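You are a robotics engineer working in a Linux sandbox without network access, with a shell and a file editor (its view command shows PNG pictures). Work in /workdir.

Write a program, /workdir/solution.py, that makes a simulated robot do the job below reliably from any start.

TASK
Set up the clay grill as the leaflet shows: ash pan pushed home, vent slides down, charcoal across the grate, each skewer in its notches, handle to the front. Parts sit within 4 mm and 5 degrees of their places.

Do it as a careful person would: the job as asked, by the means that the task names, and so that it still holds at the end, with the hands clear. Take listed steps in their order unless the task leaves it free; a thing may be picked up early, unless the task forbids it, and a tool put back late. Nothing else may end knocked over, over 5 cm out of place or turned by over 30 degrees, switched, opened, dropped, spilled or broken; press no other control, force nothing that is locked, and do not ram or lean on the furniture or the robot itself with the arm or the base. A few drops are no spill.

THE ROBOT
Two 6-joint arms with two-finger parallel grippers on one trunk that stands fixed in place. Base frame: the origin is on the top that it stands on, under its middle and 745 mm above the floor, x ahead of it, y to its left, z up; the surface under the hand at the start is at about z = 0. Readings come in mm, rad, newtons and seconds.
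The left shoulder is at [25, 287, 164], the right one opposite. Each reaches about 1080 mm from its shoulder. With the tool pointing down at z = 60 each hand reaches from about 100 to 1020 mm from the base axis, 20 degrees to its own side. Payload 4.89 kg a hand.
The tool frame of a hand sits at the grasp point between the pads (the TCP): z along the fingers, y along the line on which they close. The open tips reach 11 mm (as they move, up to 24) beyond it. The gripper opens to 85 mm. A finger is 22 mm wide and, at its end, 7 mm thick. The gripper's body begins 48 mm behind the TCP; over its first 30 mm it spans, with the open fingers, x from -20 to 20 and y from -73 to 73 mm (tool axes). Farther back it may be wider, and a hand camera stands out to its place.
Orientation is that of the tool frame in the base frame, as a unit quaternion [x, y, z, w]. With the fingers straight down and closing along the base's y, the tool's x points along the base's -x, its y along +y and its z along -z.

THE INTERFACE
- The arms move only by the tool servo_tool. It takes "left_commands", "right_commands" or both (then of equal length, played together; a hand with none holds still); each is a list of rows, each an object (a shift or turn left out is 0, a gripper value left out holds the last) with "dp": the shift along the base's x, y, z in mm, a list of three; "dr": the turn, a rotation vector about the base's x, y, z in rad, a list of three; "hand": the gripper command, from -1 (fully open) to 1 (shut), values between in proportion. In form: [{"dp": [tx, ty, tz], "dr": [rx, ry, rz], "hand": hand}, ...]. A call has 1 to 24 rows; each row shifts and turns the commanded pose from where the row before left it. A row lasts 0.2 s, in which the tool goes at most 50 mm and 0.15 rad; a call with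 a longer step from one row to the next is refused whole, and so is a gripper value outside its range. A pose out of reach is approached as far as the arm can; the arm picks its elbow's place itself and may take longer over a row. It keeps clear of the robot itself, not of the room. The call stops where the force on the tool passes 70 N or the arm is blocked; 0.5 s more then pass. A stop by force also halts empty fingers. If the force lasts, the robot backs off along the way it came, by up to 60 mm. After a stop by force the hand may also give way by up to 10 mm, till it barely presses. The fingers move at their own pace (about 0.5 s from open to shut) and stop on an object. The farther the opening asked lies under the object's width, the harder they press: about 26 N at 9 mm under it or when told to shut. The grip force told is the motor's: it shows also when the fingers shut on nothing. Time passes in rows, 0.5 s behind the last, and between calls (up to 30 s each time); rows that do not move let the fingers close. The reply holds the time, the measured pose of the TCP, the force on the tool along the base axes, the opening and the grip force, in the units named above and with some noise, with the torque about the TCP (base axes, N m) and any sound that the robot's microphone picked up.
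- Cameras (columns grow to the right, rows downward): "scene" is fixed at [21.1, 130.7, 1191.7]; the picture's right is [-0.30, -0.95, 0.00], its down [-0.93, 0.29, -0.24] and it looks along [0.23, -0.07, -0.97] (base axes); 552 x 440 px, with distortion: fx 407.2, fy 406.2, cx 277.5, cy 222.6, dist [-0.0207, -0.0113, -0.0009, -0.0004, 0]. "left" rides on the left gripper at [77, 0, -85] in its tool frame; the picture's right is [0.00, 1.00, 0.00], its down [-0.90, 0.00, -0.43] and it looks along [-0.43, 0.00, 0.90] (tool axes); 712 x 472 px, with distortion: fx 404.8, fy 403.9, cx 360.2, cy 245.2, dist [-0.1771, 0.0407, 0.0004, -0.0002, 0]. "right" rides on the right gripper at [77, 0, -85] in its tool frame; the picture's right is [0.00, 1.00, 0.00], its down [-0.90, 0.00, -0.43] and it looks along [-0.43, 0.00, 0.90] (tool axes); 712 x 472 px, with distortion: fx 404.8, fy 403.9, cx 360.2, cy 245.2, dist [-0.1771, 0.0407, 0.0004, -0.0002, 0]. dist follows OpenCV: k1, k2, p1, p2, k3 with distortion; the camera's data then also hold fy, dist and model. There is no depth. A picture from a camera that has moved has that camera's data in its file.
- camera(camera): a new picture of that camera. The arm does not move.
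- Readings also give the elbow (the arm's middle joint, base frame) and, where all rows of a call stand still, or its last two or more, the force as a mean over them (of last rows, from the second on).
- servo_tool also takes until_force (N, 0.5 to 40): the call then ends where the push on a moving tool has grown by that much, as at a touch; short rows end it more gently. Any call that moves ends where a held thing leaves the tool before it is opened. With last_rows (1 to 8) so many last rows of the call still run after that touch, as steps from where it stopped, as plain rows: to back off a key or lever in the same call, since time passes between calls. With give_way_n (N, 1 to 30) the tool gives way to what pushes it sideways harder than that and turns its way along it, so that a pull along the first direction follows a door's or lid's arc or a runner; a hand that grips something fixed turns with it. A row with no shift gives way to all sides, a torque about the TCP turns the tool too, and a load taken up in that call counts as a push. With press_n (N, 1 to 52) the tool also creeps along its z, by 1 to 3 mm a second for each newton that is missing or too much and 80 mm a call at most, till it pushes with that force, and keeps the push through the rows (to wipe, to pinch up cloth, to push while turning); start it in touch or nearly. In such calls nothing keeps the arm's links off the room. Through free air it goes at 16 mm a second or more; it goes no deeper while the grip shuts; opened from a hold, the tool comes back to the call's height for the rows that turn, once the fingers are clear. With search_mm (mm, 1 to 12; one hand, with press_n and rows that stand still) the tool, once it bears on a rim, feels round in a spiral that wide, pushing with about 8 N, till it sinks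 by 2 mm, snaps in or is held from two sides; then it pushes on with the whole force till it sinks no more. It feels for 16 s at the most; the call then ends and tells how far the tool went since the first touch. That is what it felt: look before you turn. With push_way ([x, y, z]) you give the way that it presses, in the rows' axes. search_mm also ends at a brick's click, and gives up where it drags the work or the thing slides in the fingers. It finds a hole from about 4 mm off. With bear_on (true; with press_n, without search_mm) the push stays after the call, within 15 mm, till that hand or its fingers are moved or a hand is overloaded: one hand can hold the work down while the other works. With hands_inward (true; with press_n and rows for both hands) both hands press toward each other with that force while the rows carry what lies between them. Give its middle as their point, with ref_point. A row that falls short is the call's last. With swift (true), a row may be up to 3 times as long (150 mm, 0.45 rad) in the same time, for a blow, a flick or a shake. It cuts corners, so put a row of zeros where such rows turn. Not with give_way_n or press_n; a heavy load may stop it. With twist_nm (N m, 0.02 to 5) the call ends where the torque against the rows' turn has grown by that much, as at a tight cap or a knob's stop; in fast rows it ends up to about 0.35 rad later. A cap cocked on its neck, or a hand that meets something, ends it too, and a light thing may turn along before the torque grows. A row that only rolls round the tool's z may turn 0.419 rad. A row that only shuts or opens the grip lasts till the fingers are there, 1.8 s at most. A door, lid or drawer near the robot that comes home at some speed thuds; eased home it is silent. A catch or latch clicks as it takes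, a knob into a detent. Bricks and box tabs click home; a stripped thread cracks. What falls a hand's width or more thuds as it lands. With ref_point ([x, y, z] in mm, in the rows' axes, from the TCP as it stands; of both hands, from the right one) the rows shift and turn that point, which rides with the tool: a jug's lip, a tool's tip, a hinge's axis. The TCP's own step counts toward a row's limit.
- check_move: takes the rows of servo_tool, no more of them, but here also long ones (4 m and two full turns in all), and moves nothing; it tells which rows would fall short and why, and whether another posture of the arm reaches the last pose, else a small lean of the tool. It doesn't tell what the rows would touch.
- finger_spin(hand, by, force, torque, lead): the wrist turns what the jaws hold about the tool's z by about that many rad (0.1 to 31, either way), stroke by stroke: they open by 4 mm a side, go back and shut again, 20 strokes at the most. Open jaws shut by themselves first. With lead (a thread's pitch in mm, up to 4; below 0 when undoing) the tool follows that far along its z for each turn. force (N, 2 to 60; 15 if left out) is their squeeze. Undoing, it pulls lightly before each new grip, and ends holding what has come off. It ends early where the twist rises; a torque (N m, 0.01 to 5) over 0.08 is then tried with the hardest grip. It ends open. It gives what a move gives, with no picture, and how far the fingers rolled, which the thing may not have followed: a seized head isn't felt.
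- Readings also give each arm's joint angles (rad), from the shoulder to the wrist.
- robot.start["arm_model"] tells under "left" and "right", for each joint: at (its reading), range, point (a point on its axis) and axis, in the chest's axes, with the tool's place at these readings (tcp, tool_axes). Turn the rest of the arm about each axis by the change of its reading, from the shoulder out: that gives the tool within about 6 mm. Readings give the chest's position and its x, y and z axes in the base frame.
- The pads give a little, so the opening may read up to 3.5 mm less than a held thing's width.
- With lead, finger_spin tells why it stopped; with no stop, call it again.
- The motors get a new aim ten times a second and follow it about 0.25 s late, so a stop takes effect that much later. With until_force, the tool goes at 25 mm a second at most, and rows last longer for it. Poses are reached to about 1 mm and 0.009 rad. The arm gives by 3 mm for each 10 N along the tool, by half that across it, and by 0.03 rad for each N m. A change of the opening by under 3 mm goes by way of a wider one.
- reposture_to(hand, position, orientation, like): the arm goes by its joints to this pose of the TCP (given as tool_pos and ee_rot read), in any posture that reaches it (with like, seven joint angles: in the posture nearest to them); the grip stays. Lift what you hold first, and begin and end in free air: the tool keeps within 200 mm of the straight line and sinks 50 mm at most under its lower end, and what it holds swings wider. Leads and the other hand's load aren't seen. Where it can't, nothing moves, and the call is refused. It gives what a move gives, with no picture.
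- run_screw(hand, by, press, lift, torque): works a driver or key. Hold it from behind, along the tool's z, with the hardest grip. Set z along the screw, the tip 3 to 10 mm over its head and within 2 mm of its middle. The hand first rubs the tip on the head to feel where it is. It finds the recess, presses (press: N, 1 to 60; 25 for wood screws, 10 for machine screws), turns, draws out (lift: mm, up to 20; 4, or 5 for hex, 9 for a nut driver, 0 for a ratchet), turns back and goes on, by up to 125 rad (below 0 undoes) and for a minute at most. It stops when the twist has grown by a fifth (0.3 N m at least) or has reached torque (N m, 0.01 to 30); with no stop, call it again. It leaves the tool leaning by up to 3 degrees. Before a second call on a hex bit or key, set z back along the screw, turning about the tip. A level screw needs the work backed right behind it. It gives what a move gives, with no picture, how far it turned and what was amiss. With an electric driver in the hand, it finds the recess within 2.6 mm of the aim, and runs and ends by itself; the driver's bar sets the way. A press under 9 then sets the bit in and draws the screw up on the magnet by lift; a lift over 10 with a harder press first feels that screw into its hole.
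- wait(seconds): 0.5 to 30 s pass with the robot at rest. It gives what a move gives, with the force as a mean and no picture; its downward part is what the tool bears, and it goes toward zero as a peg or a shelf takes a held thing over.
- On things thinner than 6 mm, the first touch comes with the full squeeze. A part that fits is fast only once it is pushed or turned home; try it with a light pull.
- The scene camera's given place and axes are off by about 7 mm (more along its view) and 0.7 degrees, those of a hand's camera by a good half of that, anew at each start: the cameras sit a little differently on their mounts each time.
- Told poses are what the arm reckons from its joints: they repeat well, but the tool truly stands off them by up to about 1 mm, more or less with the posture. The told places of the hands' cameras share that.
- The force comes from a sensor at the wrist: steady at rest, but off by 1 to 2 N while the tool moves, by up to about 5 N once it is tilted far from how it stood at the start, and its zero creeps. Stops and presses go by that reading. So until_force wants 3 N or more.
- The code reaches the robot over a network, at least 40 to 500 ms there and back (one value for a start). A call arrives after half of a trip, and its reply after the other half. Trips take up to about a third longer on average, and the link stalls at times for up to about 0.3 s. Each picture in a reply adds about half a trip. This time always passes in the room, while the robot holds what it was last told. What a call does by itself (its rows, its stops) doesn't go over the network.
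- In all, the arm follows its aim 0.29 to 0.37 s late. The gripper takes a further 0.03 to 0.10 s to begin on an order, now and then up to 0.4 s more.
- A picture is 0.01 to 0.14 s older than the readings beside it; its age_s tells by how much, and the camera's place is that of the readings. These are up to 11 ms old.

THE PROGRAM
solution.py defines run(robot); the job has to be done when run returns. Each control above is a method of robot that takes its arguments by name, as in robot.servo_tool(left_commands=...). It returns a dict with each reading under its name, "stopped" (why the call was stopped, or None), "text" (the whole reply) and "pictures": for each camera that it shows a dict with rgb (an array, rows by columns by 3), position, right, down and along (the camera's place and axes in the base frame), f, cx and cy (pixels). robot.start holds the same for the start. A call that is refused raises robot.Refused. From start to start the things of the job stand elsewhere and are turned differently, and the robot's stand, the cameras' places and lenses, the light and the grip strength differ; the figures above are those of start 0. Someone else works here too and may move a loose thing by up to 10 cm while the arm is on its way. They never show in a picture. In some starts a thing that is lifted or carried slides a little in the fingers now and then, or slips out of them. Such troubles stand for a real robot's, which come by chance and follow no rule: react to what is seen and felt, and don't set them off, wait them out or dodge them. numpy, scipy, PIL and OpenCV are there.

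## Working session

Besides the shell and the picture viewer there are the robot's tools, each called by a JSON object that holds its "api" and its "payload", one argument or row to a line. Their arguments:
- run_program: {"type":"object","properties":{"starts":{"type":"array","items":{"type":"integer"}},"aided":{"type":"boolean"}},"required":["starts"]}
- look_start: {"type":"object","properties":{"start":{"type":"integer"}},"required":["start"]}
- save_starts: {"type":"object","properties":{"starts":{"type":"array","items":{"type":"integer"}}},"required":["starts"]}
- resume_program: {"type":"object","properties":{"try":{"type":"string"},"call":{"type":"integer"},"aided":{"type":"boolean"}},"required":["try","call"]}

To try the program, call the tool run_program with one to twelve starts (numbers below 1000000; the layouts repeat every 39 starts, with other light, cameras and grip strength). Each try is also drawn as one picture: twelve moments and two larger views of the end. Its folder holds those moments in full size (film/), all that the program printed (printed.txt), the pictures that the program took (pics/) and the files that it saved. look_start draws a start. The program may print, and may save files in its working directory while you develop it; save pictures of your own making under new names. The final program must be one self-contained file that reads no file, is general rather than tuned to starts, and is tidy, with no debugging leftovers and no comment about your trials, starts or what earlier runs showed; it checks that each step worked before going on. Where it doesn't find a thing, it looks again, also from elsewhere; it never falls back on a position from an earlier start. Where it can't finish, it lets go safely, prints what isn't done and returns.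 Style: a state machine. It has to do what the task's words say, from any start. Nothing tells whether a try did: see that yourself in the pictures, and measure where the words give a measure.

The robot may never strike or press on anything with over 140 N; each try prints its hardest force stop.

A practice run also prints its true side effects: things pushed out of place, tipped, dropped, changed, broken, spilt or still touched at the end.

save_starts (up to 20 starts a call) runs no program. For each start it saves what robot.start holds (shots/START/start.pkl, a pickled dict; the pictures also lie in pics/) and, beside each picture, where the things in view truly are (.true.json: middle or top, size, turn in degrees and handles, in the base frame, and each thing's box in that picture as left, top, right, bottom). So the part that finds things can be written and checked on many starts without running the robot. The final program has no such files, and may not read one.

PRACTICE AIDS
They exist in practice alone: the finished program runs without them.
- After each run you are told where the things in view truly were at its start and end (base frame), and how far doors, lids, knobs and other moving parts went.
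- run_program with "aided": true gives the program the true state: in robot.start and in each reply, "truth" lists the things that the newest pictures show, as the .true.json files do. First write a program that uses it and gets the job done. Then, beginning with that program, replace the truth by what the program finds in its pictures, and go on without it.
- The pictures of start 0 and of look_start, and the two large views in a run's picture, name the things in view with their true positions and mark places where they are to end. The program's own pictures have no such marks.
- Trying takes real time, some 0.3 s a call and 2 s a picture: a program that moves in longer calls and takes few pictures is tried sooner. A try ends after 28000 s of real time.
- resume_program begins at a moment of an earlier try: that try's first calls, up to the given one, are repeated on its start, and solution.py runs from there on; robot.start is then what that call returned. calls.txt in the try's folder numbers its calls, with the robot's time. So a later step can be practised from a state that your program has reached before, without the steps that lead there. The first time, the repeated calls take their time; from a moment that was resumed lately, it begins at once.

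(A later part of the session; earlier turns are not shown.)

```bash
cd /workdir; cat dev/src/10_geometry.py dev/src/20_shapes.py
```

```text
"""Sets up the clay grill as its leaflet shows.

The hand cameras survey the table, and each part is found by fitting its outline to the
pictures. A state machine then takes the leaflet's steps in order. For each part it plans a
grip that clears the room, looks again, grips, measures the part in the hand, seats it by
touch and checks the result. Lengths are in mm, angles in rad and poses are 4 x 4 matrices.
"""
import functools
import itertools
import math
from collections import Counter, namedtuple

import cv2
import numpy as np
from scipy.linalg import block_diag
from scipy.ndimage import maximum_filter1d, uniform_filter1d
from scipy.spatial.transform import Rotation

# ------------------------------------------------------------------------------- geometry

X, Y, Z = np.eye(3)
DEG = math.pi / 180


def shift(x=0.0, y=0.0, z=0.0):
    pose = np.eye(4)
    pose[:3, 3] = x, y, z
    return pose


def turn(axis, angle):
    pose = np.eye(4)
    pose[:3, :3] = cv2.Rodrigues(np.asarray(axis, float) * angle)[0]
    return pose


def standing(x, y, yaw, z=0.0):
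    return shift(x, y, z) @ turn(Z, yaw)


def nudge(step):
    """The pose for a step of three shifts and a rotation vector."""
    return shift(*step[:3]) @ turn(step[3:6], 1.0)


def inverse(pose):
    back = np.eye(4)
    back[:3, :3] = pose[:3, :3].T
    back[:3, 3] = -pose[:3, :3].T @ pose[:3, 3]
    return back


def moved(pose, points):
    return np.asarray(points, float) @ pose[:3, :3].T + pose[:3, 3]


def yaw_of(pose):
    return math.atan2(pose[1, 0], pose[0, 0])


def wrapped(angle):
    return (angle + math.pi) % (2 * math.pi) - math.pi


def difference(start, end):
    """The shift and the rotation vector that lead from one pose to another, in base axes."""
    spin = Rotation.from_matrix(end[:3, :3] @ start[:3, :3].T).as_rotvec()
    return end[:3, 3] - start[:3, 3], spin


def apart(first, second):
    """The distance and the angle between two poses."""
    return tuple(float(np.linalg.norm(part)) for part in difference(first, second))


def between(start, end, share):
    step, spin = difference(start, end)
    pose = turn(spin, share) @ start
    pose[:3, 3] = start[:3, 3] + share * step
    return pose


def unit(vectors):
    return vectors / np.maximum(np.linalg.norm(vectors, axis=-1, keepdims=True), 1e-9)


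def beads(start, end, radius, count):
    """Balls (x, y, z, radius) strung evenly along a line."""
    share = np.linspace(0, 1, count)[:, None]
    return np.c_[(1 - share) * start + share * end, np.full(count, float(radius))]


def moved_balls(pose, balls):
    return np.c_[moved(pose, balls[:, :3]), balls[:, 3]]


def ball_gap(first, second):
    """The least distance between two sets of balls."""
    a, b = first[:, :3], second[:, :3]
    square = (a * a).sum(1)[:, None] + (b * b).sum(1) - 2 * a @ b.T
    return float((np.sqrt(square.clip(0)) - first[:, 3:] - second[:, 3]).min())


class Solid:
    """A union of boxes, each a pose and three half sizes."""

    def __init__(self, poses=(), halves=()):
        self.poses = np.array(poses, float).reshape(-1, 4, 4)
        self.halves = np.array(halves, float).reshape(-1, 3)

    def __add__(self, other):
        return Solid(np.r_[self.poses, other.poses], np.r_[self.halves, other.halves])

    def at(self, pose):
        return Solid(pose @ self.poses, self.halves)

    def grown(self, margin):
        return Solid(self.poses, self.halves + margin)

    def distances(self, points):
        """From each box to each point; below zero inside."""
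        local = (points - self.poses[:, None, :3, 3]) @ self.poses[:, :3, :3]
        over = np.abs(local) - self.halves[:, None]
        return np.sqrt((over.clip(0) ** 2).sum(2)) + over.max(2).clip(None, 0)

    def distance(self, points):
        return self.distances(points).min(0, initial=np.inf)

    def gap(self, balls, enough=40.0):
        """The least distance to a set of balls, as far as it is under what is enough."""
        low, high = (balls[:, :3] - balls[:, 3:]).min(0), (balls[:, :3] + balls[:, 3:]).max(0)
        extent = (np.abs(self.poses[:, :3, :3]) @ self.halves[:, :, None])[:, :, 0] + enough
        near = ((self.poses[:, :3, 3] + extent > low) & (self.poses[:, :3, 3] - extent < high)).all(1)
        gaps = Solid(self.poses[near], self.halves[near]).distance(balls[:, :3]) - balls[:, 3]
        return float(gaps.min(initial=enough))

    def crossed(self, eye, points, length=1.0):
        """Which lines from the eye to the points, times a length, pass through a box."""
        rays = (points - eye).T
        hit = np.zeros(len(points), bool)
        for pose, half in zip(self.poses, self.halves):
            origin = (eye - pose[:3, 3]) @ pose[:3, :3]
            scale = 1 / (pose[:3, :3].T @ rays + 1e-9)
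            first, second = (-half - origin)[:, None] * scale, (half - origin)[:, None] * scale
            enter = np.minimum(first, second).max(0).clip(0)
            hit |= enter < np.maximum(first, second).min(0).clip(None, length)
        return hit

    def skin(self, spacing):
        """Points all over the outside."""
        points = []
        for pose, half in zip(self.poses, self.halves):
            ticks = [np.linspace(-h, h, math.ceil(2 * h / spacing) + 1) for h in half]
            points.append(moved(pose, list(itertools.product(*ticks))))
        points = np.vstack(points)
        return points[self.distance(points) > -0.1]

    def edges(self):
        """The twelve edges of every box, as pairs of end points."""
        corners = np.array(list(itertools.product((-1, 1), repeat=3)))
        pairs = [(i, i + bit) for i in range(8) for bit in (1, 2, 4) if not i & bit]
        return [moved(pose, corners[list(pair)] * half)
                for pose, half in zip(self.poses, self.halves) for pair in pairs]


def box(x, y, z):
    """A box from its three ranges; a single number stands for a range about zero."""
    spans = np.array([(-s, s) if np.isscalar(s) else sorted(s) for s in (x, y, z)], float)
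    return Solid([shift(*spans.mean(1))], [(spans[:, 1] - spans[:, 0]) / 2])


def union(solids):
    return sum(solids, Solid())


def doubled(solid):
    """A solid together with its copy half a turn about z."""
    return solid + solid.at(turn(Z, math.pi))


def beam(start, end, half_width, half_depth=None, across=X):
    """A box laid along a line."""
    start, end = np.asarray(start, float), np.asarray(end, float)
    along = unit(end - start)
    side = np.cross(along, across)
    side = unit(side if np.linalg.norm(side) > 0.1 else np.cross(along, Y))
    pose = shift(*(start + end) / 2)
    pose[:3, :3] = np.c_[np.cross(side, along), side, along]
    return Solid([pose], [(half_width, half_depth or half_width, np.linalg.norm(end - start) / 2)])




# --------------------------------------------------------------------------- the things' shapes

# Ranges of brightness, redness and greenness, as logarithms and against the table's wood.
TINTS = {
    "white": ((0.45, 9), (-0.8, -0.35), (-0.15, 0.1)),
    "paper": ((-0.2, 0.8), (-0.7, -0.3), (-0.15, 0.1)),
    "steel": ((-0.3, 0.8), (-0.8, -0.42), (-0.15, 0.1)),
    "iron": ((-0.7, -0.05), (-0.8, -0.33), (-0.15, 0.1)),
    "black": ((-9, -0.55), (-1.0, -0.22), (-0.2, 0.1)),
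    "blue": ((-0.8, 0.5), (-9, -0.85), (-0.2, 0.1)),
    "green": ((-0.3, 9), (-0.6, 0.0), (0.19, 9)),
    "brown": ((-0.7, 0.3), (0.19, 9), (-0.3, 0.0)),
    "red": ((-9, 9), (0.1, 9), (-9, -0.2)),
    "wood": ((-0.55, 0.4), (-0.15, 0.15), (-0.08, 0.08)),
}
TINT_BLUR = np.array([0.2, 0.15, 0.08])


def loop(points):
    return list(zip(points, points[1:] + points[:1]))


def tops(solid):
    """The edges round the top faces of a solid's boxes."""
    return [edge for i, edge in enumerate(solid.edges()) if i % 12 in (3, 4, 7, 10)]


def marks(edges, spacing, weight=1.0, radius=0.0, outline_only=False):
    """Rows of point, direction, length stood for, weight, signed radius and the outline flag."""
    rows = []
    for start, end in np.array(edges, float).reshape(-1, 2, 3):
        length = np.linalg.norm(end - start)
        count = max(1, round(length / spacing) - 1)
        rows += [[*(start + (end - start) * (i + 1) / (count + 1)), *unit(end - start),
                  length / (count + 1), weight, radius, outline_only] for i in range(count)]
    return np.array(rows).reshape(-1, 10)


def rod_marks(start, end, radius, spacing):
    return np.vstack([marks([(start, end)], spacing, radius=side * radius) for side in (-1, 1)])


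def ball_marks(centre, radius):
    return np.array([[*centre, math.sin(a), math.cos(a), 0, 3, 1, side * radius, False]
                     for a in np.linspace(-1, 1, 9) for side in (-1, 1)])


class Shape:
    """A kind of thing: its bulk, the edges that pictures show of it and its look from above.

    The look is a height, the size of a chart's cell and a list of patches: tint, weight, boxes.
    """

    def __init__(self, name, solid, look, creases=(), outline=1.0, spacing=4.0, extra=(),
                 height=0.0, symmetry=1, sure=0.75):
        self.name, self.solid, self.look, self.height = name, solid, look, height
        self.sure = sure
        self.turns = [turn(Z, 2 * math.pi * i / symmetry) for i in range(symmetry)]
        rows = [marks(creases, spacing), *extra]
        if outline:
            rows.append(marks(solid.edges(), spacing, outline, outline_only=True))
        self.marks = np.vstack(rows)
        self.core = solid.grown(-0.4)
        points = solid.skin(11.0)
        self.balls = np.c_[points, np.zeros(len(points))]
        self.radius = np.linalg.norm(points[:, :2], axis=1).max()

    def edges_seen(self, eye):
        """The rows of the marks that an eye sees, with round things brought to their outline."""
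        rows = self.marks.copy()
        aside = unit(np.cross(rows[:, 3:6], rows[:, :3] - eye))
        rows[:, :3] += rows[:, 8:9] * aside
        keep = (rows[:, 8] != 0) | ~self.core.crossed(eye, rows[:, :3])
        unsure = keep & (rows[:, 9] > 0)
        left, right = (self.solid.crossed(eye, rows[unsure, :3] + side * aside[unsure], 9.0)
                       for side in (-0.3, 0.3))
        keep[unsure] = left != right
        return rows[keep]


def ring(outer_x, outer_y, inner_x, inner_y, z):
    return doubled(box(outer_x, (inner_y, outer_y), z) + box((inner_x, outer_x), inner_y, z))


def make_grill():
    walls = ring(125, 67.5, 107, 49.5, (12, 115))
    inside = box(107, 49.5, (12, 26)) + doubled(box((77, 107), 49.5, (26, 58)))
    rails = doubled(union(box((125, 133), y, (26.5, top)) for y, top in ((20, 30), ((20, 30), 70), ((-30, -20), 70))))
    rim = tops(box(125, 67.5, (0, 115)) + box(106.6, 49.3, (0, 114)))
    look = 115, 4, [("white", 0.7, ring(125, 67.5, 107, 49.5, 1)), ("black", 0.3, box(100, 42, 1))]
    return Shape("grill", walls + inside + rails, look, rim, outline=0, symmetry=2)


def make_leaflet():
    foot, top, back = (0, -96.5, 0), (0, 96.5, 265), (0, 96.5, 0)
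    solid = beam(foot, top, 210, 1) + beam(foot, back, 210, 1) + beam(top, back, 210, 1)
    corners, beside = (box(x, (-96.5, -60), 1) + box(-x, (-96.5, -60), 1)
                       for x in np.array([(170, 210), (220, 250)]))
    look = 12, 5, [("paper", 0.6, box(210, (-96.5, -70), 1)), ("paper", 0.3, corners),
                   ("wood", 0.4, box(210, (-118, -104), 1)), ("wood", 0.3, beside)]
    return Shape("leaflet", solid, look, outline=0)


def make_dish():
    solid = box(80, 90, (0, 5)) + ring(82.5, 92.5, 77, 87, (0, 11))
    sides = [edge for sign in (-1, 1) for edge in (((82.5 * sign, -78, 10), (82.5 * sign, 78, 10)),
                                                  ((-68, 92.5 * sign, 10), (68, 92.5 * sign, 10)))]
    return Shape("dish", solid, (8, 4, [("blue", 1, box(80, 90, 1))]), sides, outline=0, symmetry=2)


def make_pan():
    tray, front = box(75, (-43, 72), (0, 16)), box(80, (-45.8, -42.8), (0, 30))
    tab = box(3.8, (-71.7, -45.8), (5, 27))
    walls = [box((72, 75), (-43, 72), (0, 16)), box((-75, -72), (-43, 72), (0, 16)),
             box(75, (69, 72), (0, 16)), box(75, (-43, 72), (0, 3))]
    rim = [edge for x, y in ((75, 72), (72, 69))
           for edge in loop([(-x, -43, 16), (-x, y, 16), (x, y, 16), (x, -43, 16)])[:3]]
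    look = 16, 3, [("steel", 0.85, tray), ("black", 0.15, tab)]
    return Shape("ash pan", union(walls) + front + tab, look, rim + tops(front), outline=0.4, spacing=3)


def make_slide():
    plate, tab = box((-15, -12), 25, (0, 44)), box((-12, 15), 5, (0, 33))
    look = 36, 1.5, [("steel", 1, tab + box((-15.5, -11.5), 25, 1))]
    return Shape("vent slide", plate + tab, look, tops(plate + tab), outline=0.35, spacing=2)


def make_grate():
    plate, ribs = box(105, 48, (0, 6)), doubled(box((31, 35), 25, (6, 22)))
    slots = union(box((x - 2.6, x + 2.6), 33.5, (0, 6)) for x in (-88, -66, -44, -16, 0, 16, 44, 66, 88))
    return Shape("grate", plate + ribs, (6, 3, [("iron", 1, plate)]), tops(slots), symmetry=2)


def make_log():
    solid = union(box(10.3, 42, 17.8).at(turn(Y, i * math.pi / 3)) for i in range(3))
    return Shape("log", solid, (20, 3, [("black", 1, box(20, 42, 1))]), spacing=3, height=17.8, symmetry=2)


def make_frame():
    plate = ring(129, 71.5, 107, 49.5, (12, 16))
    skirt = ring(129, 71.5, 126.5, 69, (0, 12))
    pockets = union(box((108, 127), (y - 9.6, y + 9.6), (16, 25)) for y in (-55, 55))
    look = 12, 3, [("black", 1, plate)]
    return Shape("rim frame", plate + skirt + doubled(pockets), look, symmetry=2)


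def make_bar():
    ticks = -123, -72.7, -59.3, -6.7, 6.7, 59.3, 72.7, 123
    teeth = union(box(ticks[i:i + 2], 6, (9, 16)) for i in range(0, 8, 2))
    look = 16, 2, [("steel", 1, box(123, 6, 1))]
    return Shape("notched bar", box(123, 6, (0, 9)) + teeth, look, tops(teeth), outline=0.3,
                 spacing=2.5, symmetry=2)


def make_skewer(name, tint, radius, beaded):
    food = box(radius, 39, radius)
    rows = [rod_marks((0, -105, 0), (0, -41, 0), 2, 3), rod_marks((0, 41, 0), (0, 64, 0), 2, 3),
            marks([((-2, -105, 0), (2, -105, 0))], 1)]
    if beaded:
        rows += [ball_marks((0, y, 0), radius) for y in (-26, 0, 26)]
        plan = union(box(*sizes, 1).at(shift(y=y)) for y in (-26, 0, 26) for sizes in ((12, 6), (7, 12)))
    else:
        ends = [((-7, y, 7), (7, y, 7)) for y in (-39, 39)]
        rows += [rod_marks((0, -39, 0), (0, 39, 0), radius, 3), marks(ends, 2)]
        plan = food
    solid = food.grown([-1, 0, -1]) + box(2, (-105, 72), 2)
    return Shape(name + " skewer", solid, (radius + 4, 2, [(tint, 1, plan)]), outline=0, extra=rows,
                 height=radius)


GRILL, LEAFLET, DISH, PAN, SLIDE = make_grill(), make_leaflet(), make_dish(), make_pan(), make_slide()
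GRATE, LOG, FRAME, BAR = make_grate(), make_log(), make_frame(), make_bar()
DUMPLING = make_skewer("dumpling", "white", 13, True)
LEEK = make_skewer("leek", "green", 11, False)
MEATBALL = make_skewer("meatball", "brown", 13, True)
SKEWERS = DUMPLING, LEEK, MEATBALL
```

```bash
cd /workdir; cat dev/src/30_arm.py dev/src/40_hand.py
```

```text
# -------------------------------------------------------------------------- the robot's body

FULL_GAP = 85.0
DOWN = turn(Y, math.pi)
LINK_BEADS = block_diag(*(np.linspace((1, 0), (0, 1), count) for count in (4, 4, 14, 4, 12, 5, 4, 4)))


def tip_reach(gap):
    """How far the finger tips stand beyond the grasp point; they swing on a link."""
    return math.sqrt(57.15 ** 2 - ((gap - 10) / 2) ** 2) - 32.95


def finger_joints(gap):
    """The finger tip's reach, and the ends of one finger's outer and inner link."""
    half, tip = gap / 2, tip_reach(gap)
    outer = np.array([[0, half + 24, tip - 45], [0, 56 + 0.1 * gap, -60 - 0.32 * gap]])
    inner = np.array([[0, half + 8, tip - 44], [0, 13, -70]])
    return tip, outer, inner


def finger_pads(gap):
    tip = tip_reach(gap)
    return doubled(box(11, (gap / 2, gap / 2 + 7), (tip - 37.5, tip)))


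def finger_mounts(gap):
    """What carries the pads, as the hand's own camera has it in the way."""
    tip, outer, inner = finger_joints(gap)
    back = box(7.5, (gap / 2 + 7, gap / 2 + 13.5), (tip - 40, tip - 4))
    knuckle = box(14, (gap / 2, gap / 2 + 32), (tip - 56, tip - 37))
    return doubled(back + knuckle + beam(*outer, 14, 8) + beam(*inner, 19.5, 7))


@functools.lru_cache(maxsize=200)
def hand_balls(gap):
    """The gripper and its camera, in the tool frame."""
    tip, outer, inner = finger_joints(gap)
    half = gap / 2
    finger = [beads([x, half + 3.5, tip - 3.5], [x, half + 3.5, tip - 34], 3.5, 6)
              for x in (-7.5, -2.5, 2.5, 7.5)]
    for side in (-1, 1):
        finger += [beads([4 * side, half + 9, tip - 11], [4 * side, half + 9, tip - 36], 4, 4),
                   beads(*(outer + 7 * side * X), 8, 5), beads(*(inner + 12 * side * X), 8, 4)]
    finger = np.vstack(finger)
    collar = [(26 * math.cos(a), 26 * math.sin(a), -114, 12) for a in np.arange(8) * math.pi / 4]
    body = [(0, 0, -68, 20), (0, 22, -85, 21), (0, -22, -85, 21), (0, 0, -138, 38),
            (81, 0, -98, 20), (52, 0, -117, 10), (-43, 0, -93, 16), (-43, 0, -110, 16)]
    return np.vstack([finger, finger * [1, -1, 1, 1], collar, body])


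class Linkage:
    """Kinematics of one arm, with its elbow up and its wrist pointing outward."""

    def __init__(self, start, name):
        model = start["arm_model"][name]
        points = np.array(model["point"])
        self.side = 1 if name == "left" else -1
        self.base = points[0] + start["chest position"]
        self.limits = np.delete(np.array(model["range"]), 2, axis=0)
        across = np.array(model["axis"][1])
        flat = points - np.outer(points @ across, across)
        self.upper, self.fore = np.linalg.norm(flat[3:5] - flat[2:4], axis=1)
        self.offset = abs((points[5] - points[0]) @ across)
        self.wrist = abs((points[6] - points[5]) @ model["axis"][5])
        self.hand = abs((model["tcp"] - points[5]) @ model["axis"][6])

    def skeleton(self, joints):
        """Elbow and wrist in the arm's plane, the ways across it and along the wrist, the tool."""
        heading = -self.side * joints[0]
        out = np.array([math.cos(heading), math.sin(heading), 0])
        across = np.array([-out[1], out[0], 0])
        leans = joints[1], joints[1] + joints[2], joints[1] + joints[2] - joints[3] + math.pi / 2
        upper, fore, along = (math.sin(lean) * out + math.cos(lean) * Z for lean in leans)
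        elbow = self.base + self.upper * upper
        wrist = elbow + self.fore * fore
        inward = -self.side * across
        under = math.cos(leans[2]) * out - math.sin(leans[2]) * Z
        tool_z = math.sin(joints[4]) * under + math.cos(joints[4]) * inward
        aside = math.cos(joints[4]) * under - math.sin(joints[4]) * inward
        tool_x = -math.cos(joints[5]) * along - math.sin(joints[5]) * aside
        tool = shift(*(wrist + self.offset * inward + self.wrist * along + self.hand * tool_z))
        tool[:3, :3] = np.c_[tool_x, np.cross(tool_z, tool_x), tool_z]
        return elbow, wrist, inward, along, tool

    def tool(self, joints):
        return self.skeleton(joints)[4]

    def solve(self, tool):
        """The joint angles for a tool pose, or None where it is out of reach."""
        tool_x, tool_z = tool[:3, 0], tool[:3, 2]
        centre = tool[:3, 3] - self.hand * tool_z - self.base
        radius = math.hypot(*centre[:2])
        if radius < self.offset + 20:
            return None
        heading = math.atan2(centre[1], centre[0]) + self.side * math.asin(self.offset / radius)
        out = np.array([math.cos(heading), math.sin(heading), 0])
        inward = self.side * np.array([out[1], -out[0], 0])
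        if abs(tool_z @ inward) > 0.9:
            return None
        bend = math.acos(tool_z @ inward)
        lean = math.atan2(-tool_z[2], tool_z @ out)
        along = math.sin(lean) * out + math.cos(lean) * Z
        wrist = centre - self.wrist * along
        far, high = wrist @ out, wrist[2]
        cosine = (far ** 2 + high ** 2 - self.upper ** 2 - self.fore ** 2) / (2 * self.upper * self.fore)
        if abs(cosine) > 0.975:
            return None
        elbow = math.acos(cosine)
        shoulder = math.atan2(far, high) - math.atan2(
            self.fore * math.sin(elbow), self.upper + self.fore * cosine)
        under = math.cos(lean) * out - math.sin(lean) * Z
        aside = math.cos(bend) * under - math.sin(bend) * inward
        joints = np.array([wrapped(-self.side * heading), shoulder, elbow,
                           shoulder + elbow - lean + math.pi / 2, bend,
                           math.atan2(-tool_x @ aside, -tool_x @ along)])
        within = (joints > self.limits[:, 0] + 0.06) & (joints < self.limits[:, 1] - 0.06)
        return joints if within.all() else None

    def links(self, joints):
        """Column, shoulder, upper arm, elbow, forearm and three wrist links: ends and radius."""
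        elbow, wrist, inward, along, tool = self.skeleton(joints)
        base, corner = self.base, wrist + self.offset * inward
        centre = corner + self.wrist * along
        return [(base - 130 * Z, base + 20 * Z, 62), (base + 40 * inward, base + 158 * inward, 60),
                (base + 138 * inward, elbow + 138 * inward, 50),
                (elbow + 27 * inward, elbow + 147 * inward, 56),
                (elbow + 7 * inward, wrist + 7 * inward, 40),
                (wrist - 13 * inward, wrist + 127 * inward, 41),
                (corner - 10 * along, centre + 10 * along, 41),
                (centre - 20 * tool[:3, 2], centre + 80 * tool[:3, 2], 41)]

    def balls(self, joints):
        """The links as balls, in groups: column and shoulder, upper arm, forearm, wrist."""
        ends = np.array([[*start, radius, *end, radius] for start, end, radius in self.links(joints)])
        return np.split(LINK_BEADS @ ends.reshape(-1, 4), (8, 22, 38))

    def solid(self, joints):
        return union(beam(start, end, radius).grown([0, 0, 0.7 * radius])
                     for start, end, radius in self.links(joints))


def joint_angles(reply, name):
    return np.delete(np.array(reply[name + "_joint angles"], float), 2)




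# ------------------------------------------------------------------------------ moving a hand

MARGIN = 18.0


class Setback(Exception):
    """A step has not gone as planned; the job may still go on."""


class Hand:
    """One arm with its gripper and its camera."""

    def __init__(self, robot, name):
        self.robot, self.name = robot, name
        self.arm = Linkage(robot.start, name)
        self.mount = Placed(None, CAMERA_MOUNT)
        self.load = None
        self.read(robot.start)
        self.aim = self.pose

    def read(self, reply):
        self.pose = shift(*reply[self.name + "_tool_pos"])
        self.pose[:3, :3] = Rotation.from_quat(reply[self.name + "_ee_rot"]).as_matrix()
        self.joints = joint_angles(reply, self.name)
        self.gap = reply[self.name + "_finger_gap"]
        self.force = np.array(reply[self.name + "_wrist_force"])

    def send(self, rows, **options):
        reply = self.robot.servo_tool(**{self.name + "_commands": rows}, **options)
        self.read(reply)
        return reply["stopped"]

    def follow(self, path, step=40.0, spin=0.12, **options):
        """Goes through the poses. Returns why it stopped short of the last, or None."""
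        poses = [self.aim]
        for goal in path:
            start = poses[-1]
            distance, angle = apart(start, goal)
            count = max(1, math.ceil(distance / step), math.ceil(angle / spin))
            poses += [between(start, goal, (i + 1) / count) for i in range(count)]
        for first in range(0, len(poses) - 1, 24):
            part = poses[first:first + 25]
            steps = [difference(*pair) for pair in zip(part, part[1:])]
            stop = self.send([{"dp": dp.tolist(), "dr": dr.tolist()} for dp, dr in steps], **options)
            distance, angle = apart(self.pose, part[-1])
            if stop or distance > 6 or angle > 0.06:
                self.aim = self.pose
                return stop or "the arm fell short"
            self.aim = part[-1]
        return None

    def move(self, path, **options):
        """Goes through the poses, where nothing should be in the way."""
        stop = self.follow(path, **options)
        if stop:
            raise Setback(f"the {self.name} hand stopped on its way: {stop}")
        step, spin = difference(self.aim, self.pose)
        aim = turn(spin * (np.abs(spin) > 0.009), 1) @ self.aim
        aim[:3, 3] = self.aim[:3, 3] + step * (np.abs(step) > 1.0)
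        self.aim = aim

    def set_gap(self, gap):
        self.send([{"hand": float(np.clip(1 - 2 * gap / FULL_GAP, -1, 1))}])

    def balls(self, joints):
        hand = hand_balls(FULL_GAP)
        return np.vstack(self.arm.balls(joints) + [moved_balls(self.arm.tool(joints), hand[hand[:, 3] > 5])])


class Space:
    """What an arm has to keep clear of: the things in the room, the other arm and itself."""

    def __init__(self, arm, solid, other, gaps, load=None):
        self.arm, self.solid, self.other, self.load = arm, solid, other, load
        self.hand = np.vstack([hand_balls(gap) for gap in gaps])

    def clearance(self, tool):
        """The free room in mm at a tool pose. The robot won't come as near to itself as to things."""
        joints = self.arm.solve(tool)
        if joints is None:
            return -math.inf
        shoulder, upper, fore, wrist = self.arm.balls(joints)
        hand = moved_balls(tool, self.hand)
        bulk, links, root = hand[hand[:, 3] > 5], np.r_[upper, fore, wrist], np.r_[shoulder, upper]
        own = [ball_gap(bulk, upper) - 38, ball_gap(bulk, shoulder) - 20, ball_gap(wrist, root) - 36]
        if self.other is not None:
            own.append(ball_gap(np.r_[links, bulk], self.other) - 45)
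            root = np.r_[root, self.other]
        free = [2 * min(own) + 2, self.solid.gap(hand), self.solid.gap(links) - 10]
        if self.load is not None:
            load = moved_balls(tool, self.load)
            free += [self.solid.gap(load), ball_gap(load, root) - 5]
        return min(free)

    def least(self, poses, floor=0.0):
        """The least free room at some tool poses; it stops at the first that is under a floor."""
        room = math.inf
        for pose in poses:
            room = min(room, self.clearance(pose))
            if room < floor:
                break
        return room

    def passes(self, path, margin):
        """Whether the arm can follow the poses in one posture, and with that much room."""
        joints = [self.arm.solve(pose) for pose in path]
        if any(angles is None for angles in joints) or np.abs(np.diff(joints, axis=0)).max() > 0.7:
            return False
        return self.least(path[::-4] + path, margin) >= margin

    def route(self, start, end):
        """A clear way between two tool poses, as a list of legs, or None."""
        return self.low_route(start, end) or self.winding_route(start, end)

    def low_route(self, start, end):
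        """The lowest clear way that goes up, round the arm's column and down."""
        base = self.arm.base
        tight = [min(self.clearance(pose) - 1, 6) for pose in (start, end)]
        for rise, radius in itertools.product((None, 0, 25, 60, 110, 180), (0, 340, 420)):
            height = -math.inf if rise is None else max(start[2, 3], end[2, 3]) + rise
            ends = [raised(pose, base, height, radius) for pose in (start, end)]
            legs = [straight(start, ends[0]), straight(ends[1], end)]
            if not all(len(leg) == 1 or self.passes(leg, room) for leg, room in zip(legs, tight)):
                continue
            for middle in swings(base, *ends):
                if self.passes(middle, MARGIN):
                    return [leg[1:] for leg in (legs[0], middle, legs[1]) if len(leg) > 1]
        return None

    def winding_route(self, start, end):
        """A way where two trees of joint moves meet, grown at random from its two ends."""
        ends = [self.arm.solve(pose) for pose in (start, end)]
        if any(joints is None for joints in ends):
            return None
        rooms = [min(self.clearance(pose) - 1, 6) for pose in (start, end)]

        def free(joints):
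            need = min(MARGIN, *(room + 50 * stride(joints, own) for room, own in zip(rooms, ends)))
            return self.clearance(self.arm.tool(joints)) >= need

        def advance(tree, aim):
            way = min(tree, key=lambda way: stride(way[-1], aim))
            steps = list(itertools.takewhile(free, joint_line(way[-1], aim)))
            tree += [way + [joints] for joints in steps[::-6]]
            return way + steps[-1:]

        random = np.random.default_rng(0)
        trees = [[ends[0]]], [[ends[1]]]
        for attempt in range(300):
            side, aim = attempt % 2, ends[0] + random.random() * (ends[1] - ends[0])
            aim += random.normal((0, -0.2, -0.1, -0.3, 0, 0), (0.5, 0.25, 0.35, 0.2, 0.2, 1.2))
            aim[3] = aim[1] + aim[2] + random.normal(0, 0.3)
            first = advance(trees[side], aim)
            second = advance(trees[1 - side], first[-1])
            if stride(first[-1], second[-1]) < 1e-6:
                way = (first + second[-2::-1])[::1 - 2 * side]
                legs = []
                while len(way) > 1:
                    skip = next((i for i in range(len(way) - 1, 1, -1)
                                 if all(map(free, joint_line(way[0], way[i])))), 1)
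                    legs.append([self.arm.tool(joints) for joints in joint_line(way[0], way[skip])])
                    way = way[skip:]
                return legs + [[end]]
        return None


def stride(first, second):
    """How far apart two sets of joint angles are, with the wrist counting less."""
    return float(np.linalg.norm((first - second) * (1, 1, 0.8, 0.45, 0.35, 0.3)))


def joint_line(start, end):
    return np.linspace(start, end, math.ceil(stride(start, end) / 0.033) + 1)[1:]


def raised(pose, base, height, radius):
    """A pose brought up to a height and out to a distance from the arm's column."""
    out = pose[:2, 3] - base[:2]
    out = unit(out) * max(0.0, radius - np.linalg.norm(out))
    return shift(*out, max(0.0, height - pose[2, 3])) @ pose


def straight(start, end, step=20.0):
    count = math.ceil(apart(start, end)[0] / step - 1e-6)
    return [start] + [between(start, end, (i + 1) / count) for i in range(count)]


def twist_of(tool):
    x, y, z, w = Rotation.from_matrix((tool @ DOWN)[:3, :3]).as_quat()
    return wrapped(2 * math.atan2(z, w))


def swings(base, start, end):
    """Ways round the arm's column, with the tool turning either way; a level load stays level."""
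    polar = np.array([(math.hypot(*out[:2]), math.atan2(out[1], out[0]), out[2])
                      for out in (start[:3, 3] - base, end[:3, 3] - base)])
    twists = twist_of(start), twist_of(end)
    leans = [turn(Z, -twist) @ pose for twist, pose in zip(twists, (start, end))]
    reach, heading, height = polar[1] - polar[0]
    length = math.hypot(reach, heading * polar[:, 0].max(), height)
    short = wrapped(twists[1] - twists[0])
    for spin in (short, short - math.copysign(2 * math.pi, short)):
        count = max(1, math.ceil(length / 28), math.ceil((abs(spin) + apart(*leans)[1]) / 0.115))
        path = []
        for share in np.linspace(0, 1, count + 1):
            far, way, high = polar[0] + share * (polar[1] - polar[0])
            pose = turn(Z, twists[0] + share * spin) @ between(*leans, share)
            pose[:3, 3] = base + (far * math.cos(way), far * math.sin(way), high)
            path.append(pose)
        yield path
```

```bash
cd /workdir; cat dev/src/50_vision.py
```

```text
# ------------------------------------------------------------------------------------- seeing

CAMERA_MOUNT = shift(76.7, 0, -84.4) @ turn(Y, -math.asin(0.4302)) @ turn(Z, math.pi / 2)


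class Placed:
    """A thing with its pose: in the base frame or, while a hand holds it, in the tool frame."""

    def __init__(self, shape, pose, held=False):
        self.shape, self.pose, self.held = shape, pose, held

    def solid(self):
        return self.shape.solid.at(self.pose)

    def balls(self):
        return moved_balls(self.pose, self.shape.balls)

    def pivot(self):
        """The frame in which the pose is corrected."""
        return np.eye(4) if self.held else shift(*self.pose[:3, 3])

    def correct(self, step):
        self.pose = self.pivot() @ nudge(step) @ inverse(self.pivot()) @ self.pose


class View:
    """A picture of a hand camera, with what of the robot stood in its way."""

    def __init__(self, picture, position, mount, gap, arms):
        self.rgb = cv2.GaussianBlur(picture["rgb"].astype(np.float32), (0, 0), 0.6)
        self.focus, self.centre = (picture["f"], picture["fy"]), (picture["cx"], picture["cy"])
        self.bend = picture["dist"][:4]
        axes = Rotation.from_matrix(np.c_[picture["right"], picture["down"], picture["along"]])
        self.tool = shift(*position)
        self.tool[:3, :3] = axes.as_matrix() @ CAMERA_MOUNT[:3, :3].T
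        self.mount, self.gap = mount, gap
        self.fingers = (finger_pads(gap) + finger_mounts(gap)).at(self.tool)
        self.arms = arms
        self.colours = None

    def camera(self):
        return self.tool @ self.mount.pose

    def eye(self):
        return self.camera()[:3, 3]

    def project(self, points):
        """The pixels of points, and which of them lie in the picture."""
        local = moved(inverse(self.camera()), points)
        x, y = local[:, :2].T / np.maximum(local[:, 2], 1.0)
        k1, k2, p1, p2 = self.bend
        square = x * x + y * y
        scale = 1 + k1 * square + k2 * square ** 2
        bent = np.c_[x * scale + 2 * p1 * x * y + p2 * (square + 2 * x * x),
                     y * scale + 2 * p2 * x * y + p1 * (square + 2 * y * y)]
        pixels = bent * self.focus + self.centre
        size = np.array(self.rgb.shape[1::-1])
        return pixels, (local[:, 2] > 20) & (pixels > 3).all(1) & (pixels < size - 4).all(1)

    def hidden(self, points, solid):
        return (self.fingers.grown(1.5) + self.arms + solid).crossed(self.eye(), points)

    def colour_map(self):
        """Brightness, redness and greenness of each pixel against the table's wood."""
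        if self.colours is None:
            level = np.log(self.rgb + 0.04 * np.percentile(self.rgb, 75))
            colours = level @ np.float32([[1 / 3, 1, -0.5], [1 / 3, 0, 1], [1 / 3, -1, -0.5]])
            some = colours[:300:3, ::3].reshape(-1, 3)
            warm = (some[:, 1] > 0.33) & (np.abs(some[:, 2]) < 0.2)
            self.colours = colours - np.median(some[warm] if warm.any() else some, axis=0)
        return self.colours


def sample(image, pixels):
    pixels = pixels.astype(np.float32)
    return cv2.remap(image, pixels[..., 0], pixels[..., 1], cv2.INTER_LINEAR,
                     borderMode=cv2.BORDER_REPLICATE)


def tinted(colours, tint):
    """How far colours are of a tint, from 0 to 1."""
    low, high = np.array(TINTS[tint]).T
    off = np.maximum(low - colours, colours - high) / TINT_BLUR
    return (1 - off.max(-1)).clip(0, 1).astype(np.float32)


class Chart:
    """The pictures laid onto a level plane, each spot from the camera most nearly above it."""

    def __init__(self, views, area, height, cell, solid):
        (x0, x1), (y0, y1) = area
        self.cell = cell
        self.spots = np.dstack(np.meshgrid(np.arange(x0, x1, cell), np.arange(y0, y1, cell), [height]))
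        size, thin = self.spots.shape[:2], max(1, round(7 / cell))
        coarse = self.spots[::thin, ::thin]
        self.colours, best = np.zeros((*size, 3), np.float32), np.zeros(size)
        for view in views:
            rays = coarse - view.eye()
            merit = -rays[..., 2] / np.linalg.norm(rays, axis=2) ** 2
            merit *= view.project(coarse.reshape(-1, 3))[1].reshape(merit.shape)
            merit[merit > 0] *= ~view.hidden(coarse[merit > 0], solid)
            merit = cv2.erode(merit, np.ones((2, 2)), anchor=(0, 0))
            merit = merit.repeat(thin, 0).repeat(thin, 1)[:size[0], :size[1]]
            better = merit > best
            pixels = np.zeros((*size, 2))
            pixels[better] = view.project(self.spots[better])[0]
            self.colours[better] = sample(view.colour_map(), pixels)[better]
            best[better] = merit[better]
        self.seen = best > 0

    def share(self, tint):
        return np.where(self.seen, tinted(self.colours, tint), np.float32(0.25))

    def matches(self, look, symmetry, count):
        """The best places for a look, as pairs of score and pose."""
        reach = max(np.linalg.norm(np.array(solid.edges())[..., :2], axis=2).max() for *_, solid in look)
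        ticks = np.arange(-math.ceil(reach / self.cell + 7), math.ceil(reach / self.cell + 8)) * self.cell
        plane = np.dstack(np.meshgrid(ticks, ticks, [0.0]))
        stencils = []
        for tint, weight, solid in look:
            flat = Solid(solid.poses, solid.halves + 999 * Z)
            distance = flat.distance(plane.reshape(-1, 3)).reshape(plane.shape[:2])
            inside = (0.5 - distance / self.cell).clip(0, 1)
            stencil = inside / inside.sum()
            if tint != "wood":
                around = (distance > 1.5 * self.cell) & (distance < 6 * self.cell)
                stencil -= around / around.sum()
            stencils.append((self.share(tint), (weight * stencil).astype(np.float32)))
        steps = math.ceil(2 * math.pi / symmetry * reach / (2.2 * self.cell))
        best, yaws = np.full(self.seen.shape, -1, np.float32), np.zeros(self.seen.shape)
        middle = (len(ticks) // 2,) * 2
        for yaw in np.arange(steps) * 2 * math.pi / symmetry / steps:
            spin = cv2.getRotationMatrix2D(middle, -yaw / DEG, 1)
            score = sum(cv2.filter2D(share, -1, cv2.warpAffine(stencil, spin, stencil.shape))
                        for share, stencil in stencils)
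            yaws[score > best] = yaw
            best = np.maximum(best, score)
        found = []
        for _ in range(count):
            row, column = np.unravel_index(best.argmax(), best.shape)
            found.append((float(best[row, column]), standing(*self.spots[row, column, :2], yaws[row, column])))
            cv2.circle(best, (int(column), int(row)), round(24 / self.cell), -1, -1)
        return found


class Trace:
    """How strong the picture's edges are across each edge mark of a thing, within a reach."""

    STEP = 0.5

    def __init__(self, view, thing, solid, spread, reach):
        parent = view.tool if thing.held else np.eye(4)
        pose, eye = parent @ thing.pose, view.eye()
        rows = thing.shape.edges_seen(moved(inverse(pose), eye))
        points, ways = moved(pose, rows[:, :3]), rows[:, 3:6] @ pose[:3, :3].T
        pixels, keep = view.project(points)
        if thing.shape is not PADS:
            keep[keep] = ~view.hidden(points[keep], solid)
        rows, points, ways, pixels = rows[keep], points[keep], ways[keep], pixels[keep]
        along = view.project(points + ways)[0] - pixels
        self.weights = rows[:, 7] * (np.linalg.norm(along, axis=1) * rows[:, 6] / 4).clip(0, 1)
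        along = unit(along)
        across = along[:, ::-1] * (-1, 1)
        pull = np.stack([((view.project(points + 0.1 * axis)[0] - pixels) * across).sum(1) / 0.1
                         for axis in (X, Y, Z)], axis=1)
        self.slopes = {}
        for item, frame, sign in ((thing, parent @ thing.pivot(), 1), (view.mount, view.tool @ view.mount.pivot(), -1)):
            moments = np.cross(points - frame[:3, 3], pull)
            self.slopes[item] = sign * np.c_[pull @ frame[:3, :3], moments @ frame[:3, :3]]
        swing = np.linalg.norm(self.slopes[thing] * spread, axis=1).max(initial=0)
        self.reach = math.ceil(min(reach + 2.2 * swing, 90))
        self.pixels, self.across = pixels, across
        if len(points):
            self.measure(view.rgb, along)

    def measure(self, rgb, along):
        offsets = np.arange(-self.reach - 1.5, self.reach + 1.6, self.STEP)
        line = self.pixels[:, None] + offsets[:, None] * self.across[:, None]
        profile = sum(sample(rgb, line + step * along[:, None]) for step in (-2.4, -1.2, 0, 1.2, 2.4)) / 5
        change = profile[:, 4:] - profile[:, :-4]
        level = uniform_filter1d(profile, 25, axis=1)[:, 2:-2] + 10
        shading = (change * unit(level)).sum(2)
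        contrast = np.sqrt(shading ** 2 + 9 * ((change ** 2).sum(2) - shading ** 2).clip(0))
        before, middle, after = contrast[:, :-2], contrast[:, 1:-1], contrast[:, 2:]
        peak = (middle > before) & (middle >= after)
        fine = 0.5 * (before - after) / np.minimum(before - 2 * middle + after, -1e-6)
        self.places = offsets[3:-3] + self.STEP * fine * peak
        relative = middle / np.linalg.norm(level[:, 1:-1], axis=2)
        self.strength = peak * relative ** 2 / (relative ** 2 + 0.09 ** 2)

    def scores(self, offsets, blur):
        """The edge strength met by each column of offsets."""
        width = 2 * round(blur / self.STEP) + 1
        table = uniform_filter1d(maximum_filter1d(self.strength, width, axis=1), width, axis=1)
        table[:, [0, -1]] = table.mean(1, keepdims=True)
        columns = ((offsets + self.reach) / self.STEP + 0.5).astype(int).clip(0, table.shape[1] - 1)
        return self.weights @ np.take_along_axis(table, columns, axis=1)

    def nearest(self, offsets, width):
        """For each mark, the way to the likeliest edge and how far it can be trusted."""
        misses = self.places - offsets[:, None]
        trust = self.strength * np.exp(-0.5 * (misses / width) ** 2)
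        best = trust.argmax(1)[:, None]
        return (np.take_along_axis(table, best, axis=1)[:, 0] for table in (misses, trust))


def traces(views, thing, solid, spread=0.0, reach=5.0):
    found = [Trace(view, thing, solid, spread, reach) for view in views]
    return [trace for trace in found if trace.weights.sum() > 0.5]


def rough_fit(views, thing, solid, spread):
    """Moves a thing to where most of its edges are met, by a narrowing random search."""
    found = traces(views, thing, solid, spread)
    if not found:
        return
    random = np.random.default_rng(0)
    total = sum(trace.weights.sum() for trace in found)
    swing = max(trace.reach for trace in found) - 5
    best, scale = np.zeros((1, 6)), 1.1
    while True:
        steps = np.r_[best, best[random.integers(len(best), size=900)] + scale * random.normal(size=(900, 6))]
        steps *= spread > 0
        blur = max(0.7, 0.11 * scale * swing)
        score = sum(trace.scores(trace.slopes[thing] @ (steps * spread).T, blur) for trace in found)
        best = steps[np.argsort(0.004 * (steps ** 2).sum(1) - score / total)[:25]]
        if scale * swing < 1.5:
            break
        scale *= 0.45
    thing.correct(best[0] * spread)


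def fine_fit(sights, spreads, widths=(1.6, 1.0)):
    """Adjusts poses and camera mounts, each within its spread, till the edges match."""
    items = list(spreads)
    spread = np.concatenate([spreads[item] for item in items])
    done = np.zeros(len(spread))
    for width in widths:
        found = [trace for sight in sights for trace in traces(*sight, reach=2 + 2 * width)]
        slopes = [np.hstack([trace.slopes.get(item, np.zeros((len(trace.weights), 6))) for item in items])
                  * spread for trace in found]
        step = np.zeros(len(spread))
        for _ in range(5):
            stiffness, push = np.eye(len(spread)), -(done + step)
            for trace, slope in zip(found, slopes):
                misses, trust = trace.nearest(slope @ step, width)
                weighted = slope.T * trust * trace.weights
                stiffness, push = stiffness + weighted @ slope, push + weighted @ misses
            step += np.linalg.solve(stiffness, push)
        done += step
        for item, part in zip(items, (step * spread).reshape(-1, 6)):
            item.correct(part)


class Support(namedtuple("Support", "share seen")):
    """The share of a thing's edge marks that the pictures bear out, and how many of them are in view."""

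    def balance(self):
        """The marks that are borne out less those that are not."""
        return self.seen * (2 * self.share - 1)


def support(views, thing, solid):
    met = total = 0.0
    for trace in traces(views, thing, solid):
        _, trust = trace.nearest(np.zeros(len(trace.weights)), 1.3)
        met += trace.weights @ (trust / 0.6).clip(0, 1)
        total += trace.weights.sum()
    return Support(met / (total + 3), total)


def spread_of(sideways, spin, rise=0.0, tilt=0.0):
    return np.array([sideways, sideways, rise, tilt * DEG, tilt * DEG, spin * DEG])


def locate(views, thing, solid, spread):
    """Fits one thing to the pictures and returns its support."""
    rough_fit(views, thing, solid, spread)
    fine_fit([(views, thing, solid)], {thing: spread})
    return support(views, thing, solid)


def make_pads():
    tip, inner = tip_reach(FULL_GAP), FULL_GAP / 2
    lines = [((11, side * y, tip - 34), (11, side * y, tip - 5)) for side in (-1, 1) for y in (inner, inner + 7)]
    lines += [((-7, side * inner, tip), (7, side * inner, tip)) for side in (-1, 1)]
    lines += [((-11, side * inner, tip - 30), (-11, side * inner, tip - 5)) for side in (-1, 1)]
    return Shape("finger pads", finger_pads(FULL_GAP), None, lines, outline=0, spacing=1.5)


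PADS = make_pads()


def best_fit(views, thing, solid, spread, starts):
    """Fits a thing from each of some poses, keeps the best fit and returns its support."""
    fits = []
    for thing.pose in starts:
        fits.append((locate(views, thing, solid, spread), thing.pose))
    best, thing.pose = max(fits, key=lambda fit: fit[0].balance())
    return best


def refit(views, thing, solid, near, far, starts):
    """Fits a thing near where it is believed to be, unless a wider fit from other starts is clearly better."""
    first = locate(views, thing, solid, near)
    if first.share > 0.92:
        return first
    rival = Placed(thing.shape, thing.pose, thing.held)
    second = best_fit(views, rival, solid, far, starts)
    if second.balance() - first.balance() < 0.14 * max(first.seen, second.seen):
        return first
    thing.pose = rival.pose
    return second


def calibrate_by_pads(views):
    """Corrects the place of a camera on its hand by where it shows the open fingers."""
    pads, spread = Placed(PADS, np.eye(4), held=True), spread_of(2.5, 0, 4)
    best_fit(views[:2], pads, Solid(), spread, [shift(x, y) for x in range(-10, 11, 5) for y in range(-10, 11, 5)])
    best_fit(views, pads, Solid(), spread, [shift(*pads.pose[:2, 3], z) for z in range(-18, 19, 4)])
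    views[0].mount.correct(np.r_[-pads.pose[:3, 3], 0, 0, 0])


def calibrate_by_grill(views, grill):
    """Corrects a camera's mount and the grill's pose together, and returns the grill's support."""
    pads = Placed(PADS, np.eye(4), held=True)
    rough_fit(views, grill, Solid(), spread_of(4, 2))
    spreads = {grill: spread_of(5, 2, 0.3), views[0].mount: spread_of(3, 0.5, 3, 0.5)}
    for widths in ((7, 7, 5, 4), (2.5, 1.6, 1, 1)):
        fine_fit([(views, grill, Solid()), (views[-1:], pads, Solid())], spreads, widths)
    return min(support([view], grill, Solid()).share for view in views[-2:])


def likely_places(views, shape, area, solid, count):
    """Where in an area the pictures have the look of a shape, as pairs of score and pose."""
    height, cell, patches = shape.look
    symmetry = 2 if shape in SKEWERS else len(shape.turns)
    found = Chart(views, area, height, cell, solid).matches(patches, symmetry, count)
    return [(score, pose) for score, pose in found if score > 0.45]


def search(views, shape, area, solid, count, ground):
    """Up to so many things of a shape that stand in an area beside a solid, the surest first."""
    cell = shape.look[1]
    spread = spread_of(1.3 * cell, 40 * cell / shape.radius + 0.5)
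    found = []
    for score, pose in likely_places(views, shape, area, solid, count + 3):
        for flip in range(1 + (shape in SKEWERS)):
            thing = Placed(shape, pose @ standing(0, 0, flip * math.pi, ground(pose) + shape.height))
            share = locate(views, thing, solid, spread).share
            if share > shape.sure:
                found.append((score + 2 * share, thing))
    things = []
    for _, thing in sorted(found, key=lambda pair: -pair[0]):
        if solid.gap(thing.balls()) > -2.5:
            things.append(thing)
            solid += thing.solid()
    return things[:count]


def front_shown(views, pose):
    """Whether the grill's side toward -y of a pose bears the red seal; None where none shows it."""
    seal = moved(pose, [(41 + x, -67.5, 79 + z) for x in (-3, 0, 3) for z in (-3, 0, 3)])
    shares = []
    for view in views:
        pixels, inside = view.project(seal)
        facing = unit(view.eye() - seal[4]) @ -pose[:3, 1]
        if facing > 0.22 and inside.all() and not view.hidden(seal, Solid()).any():
            shares.append(tinted(sample(view.colour_map(), pixels[None]), "red").mean())
    return bool(max(shares) > 0.4) if shares else None


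def station(eye, target, heading):
    """The tool pose with the camera at an eye, looking at a target, its fingers on one side."""
    along = unit(np.subtract(target, eye))
    right = unit(np.cross([math.cos(heading), math.sin(heading), 0], along))
    camera = shift(*eye)
    camera[:3, :3] = np.c_[right, np.cross(along, right), along]
    return camera @ inverse(CAMERA_MOUNT)
```

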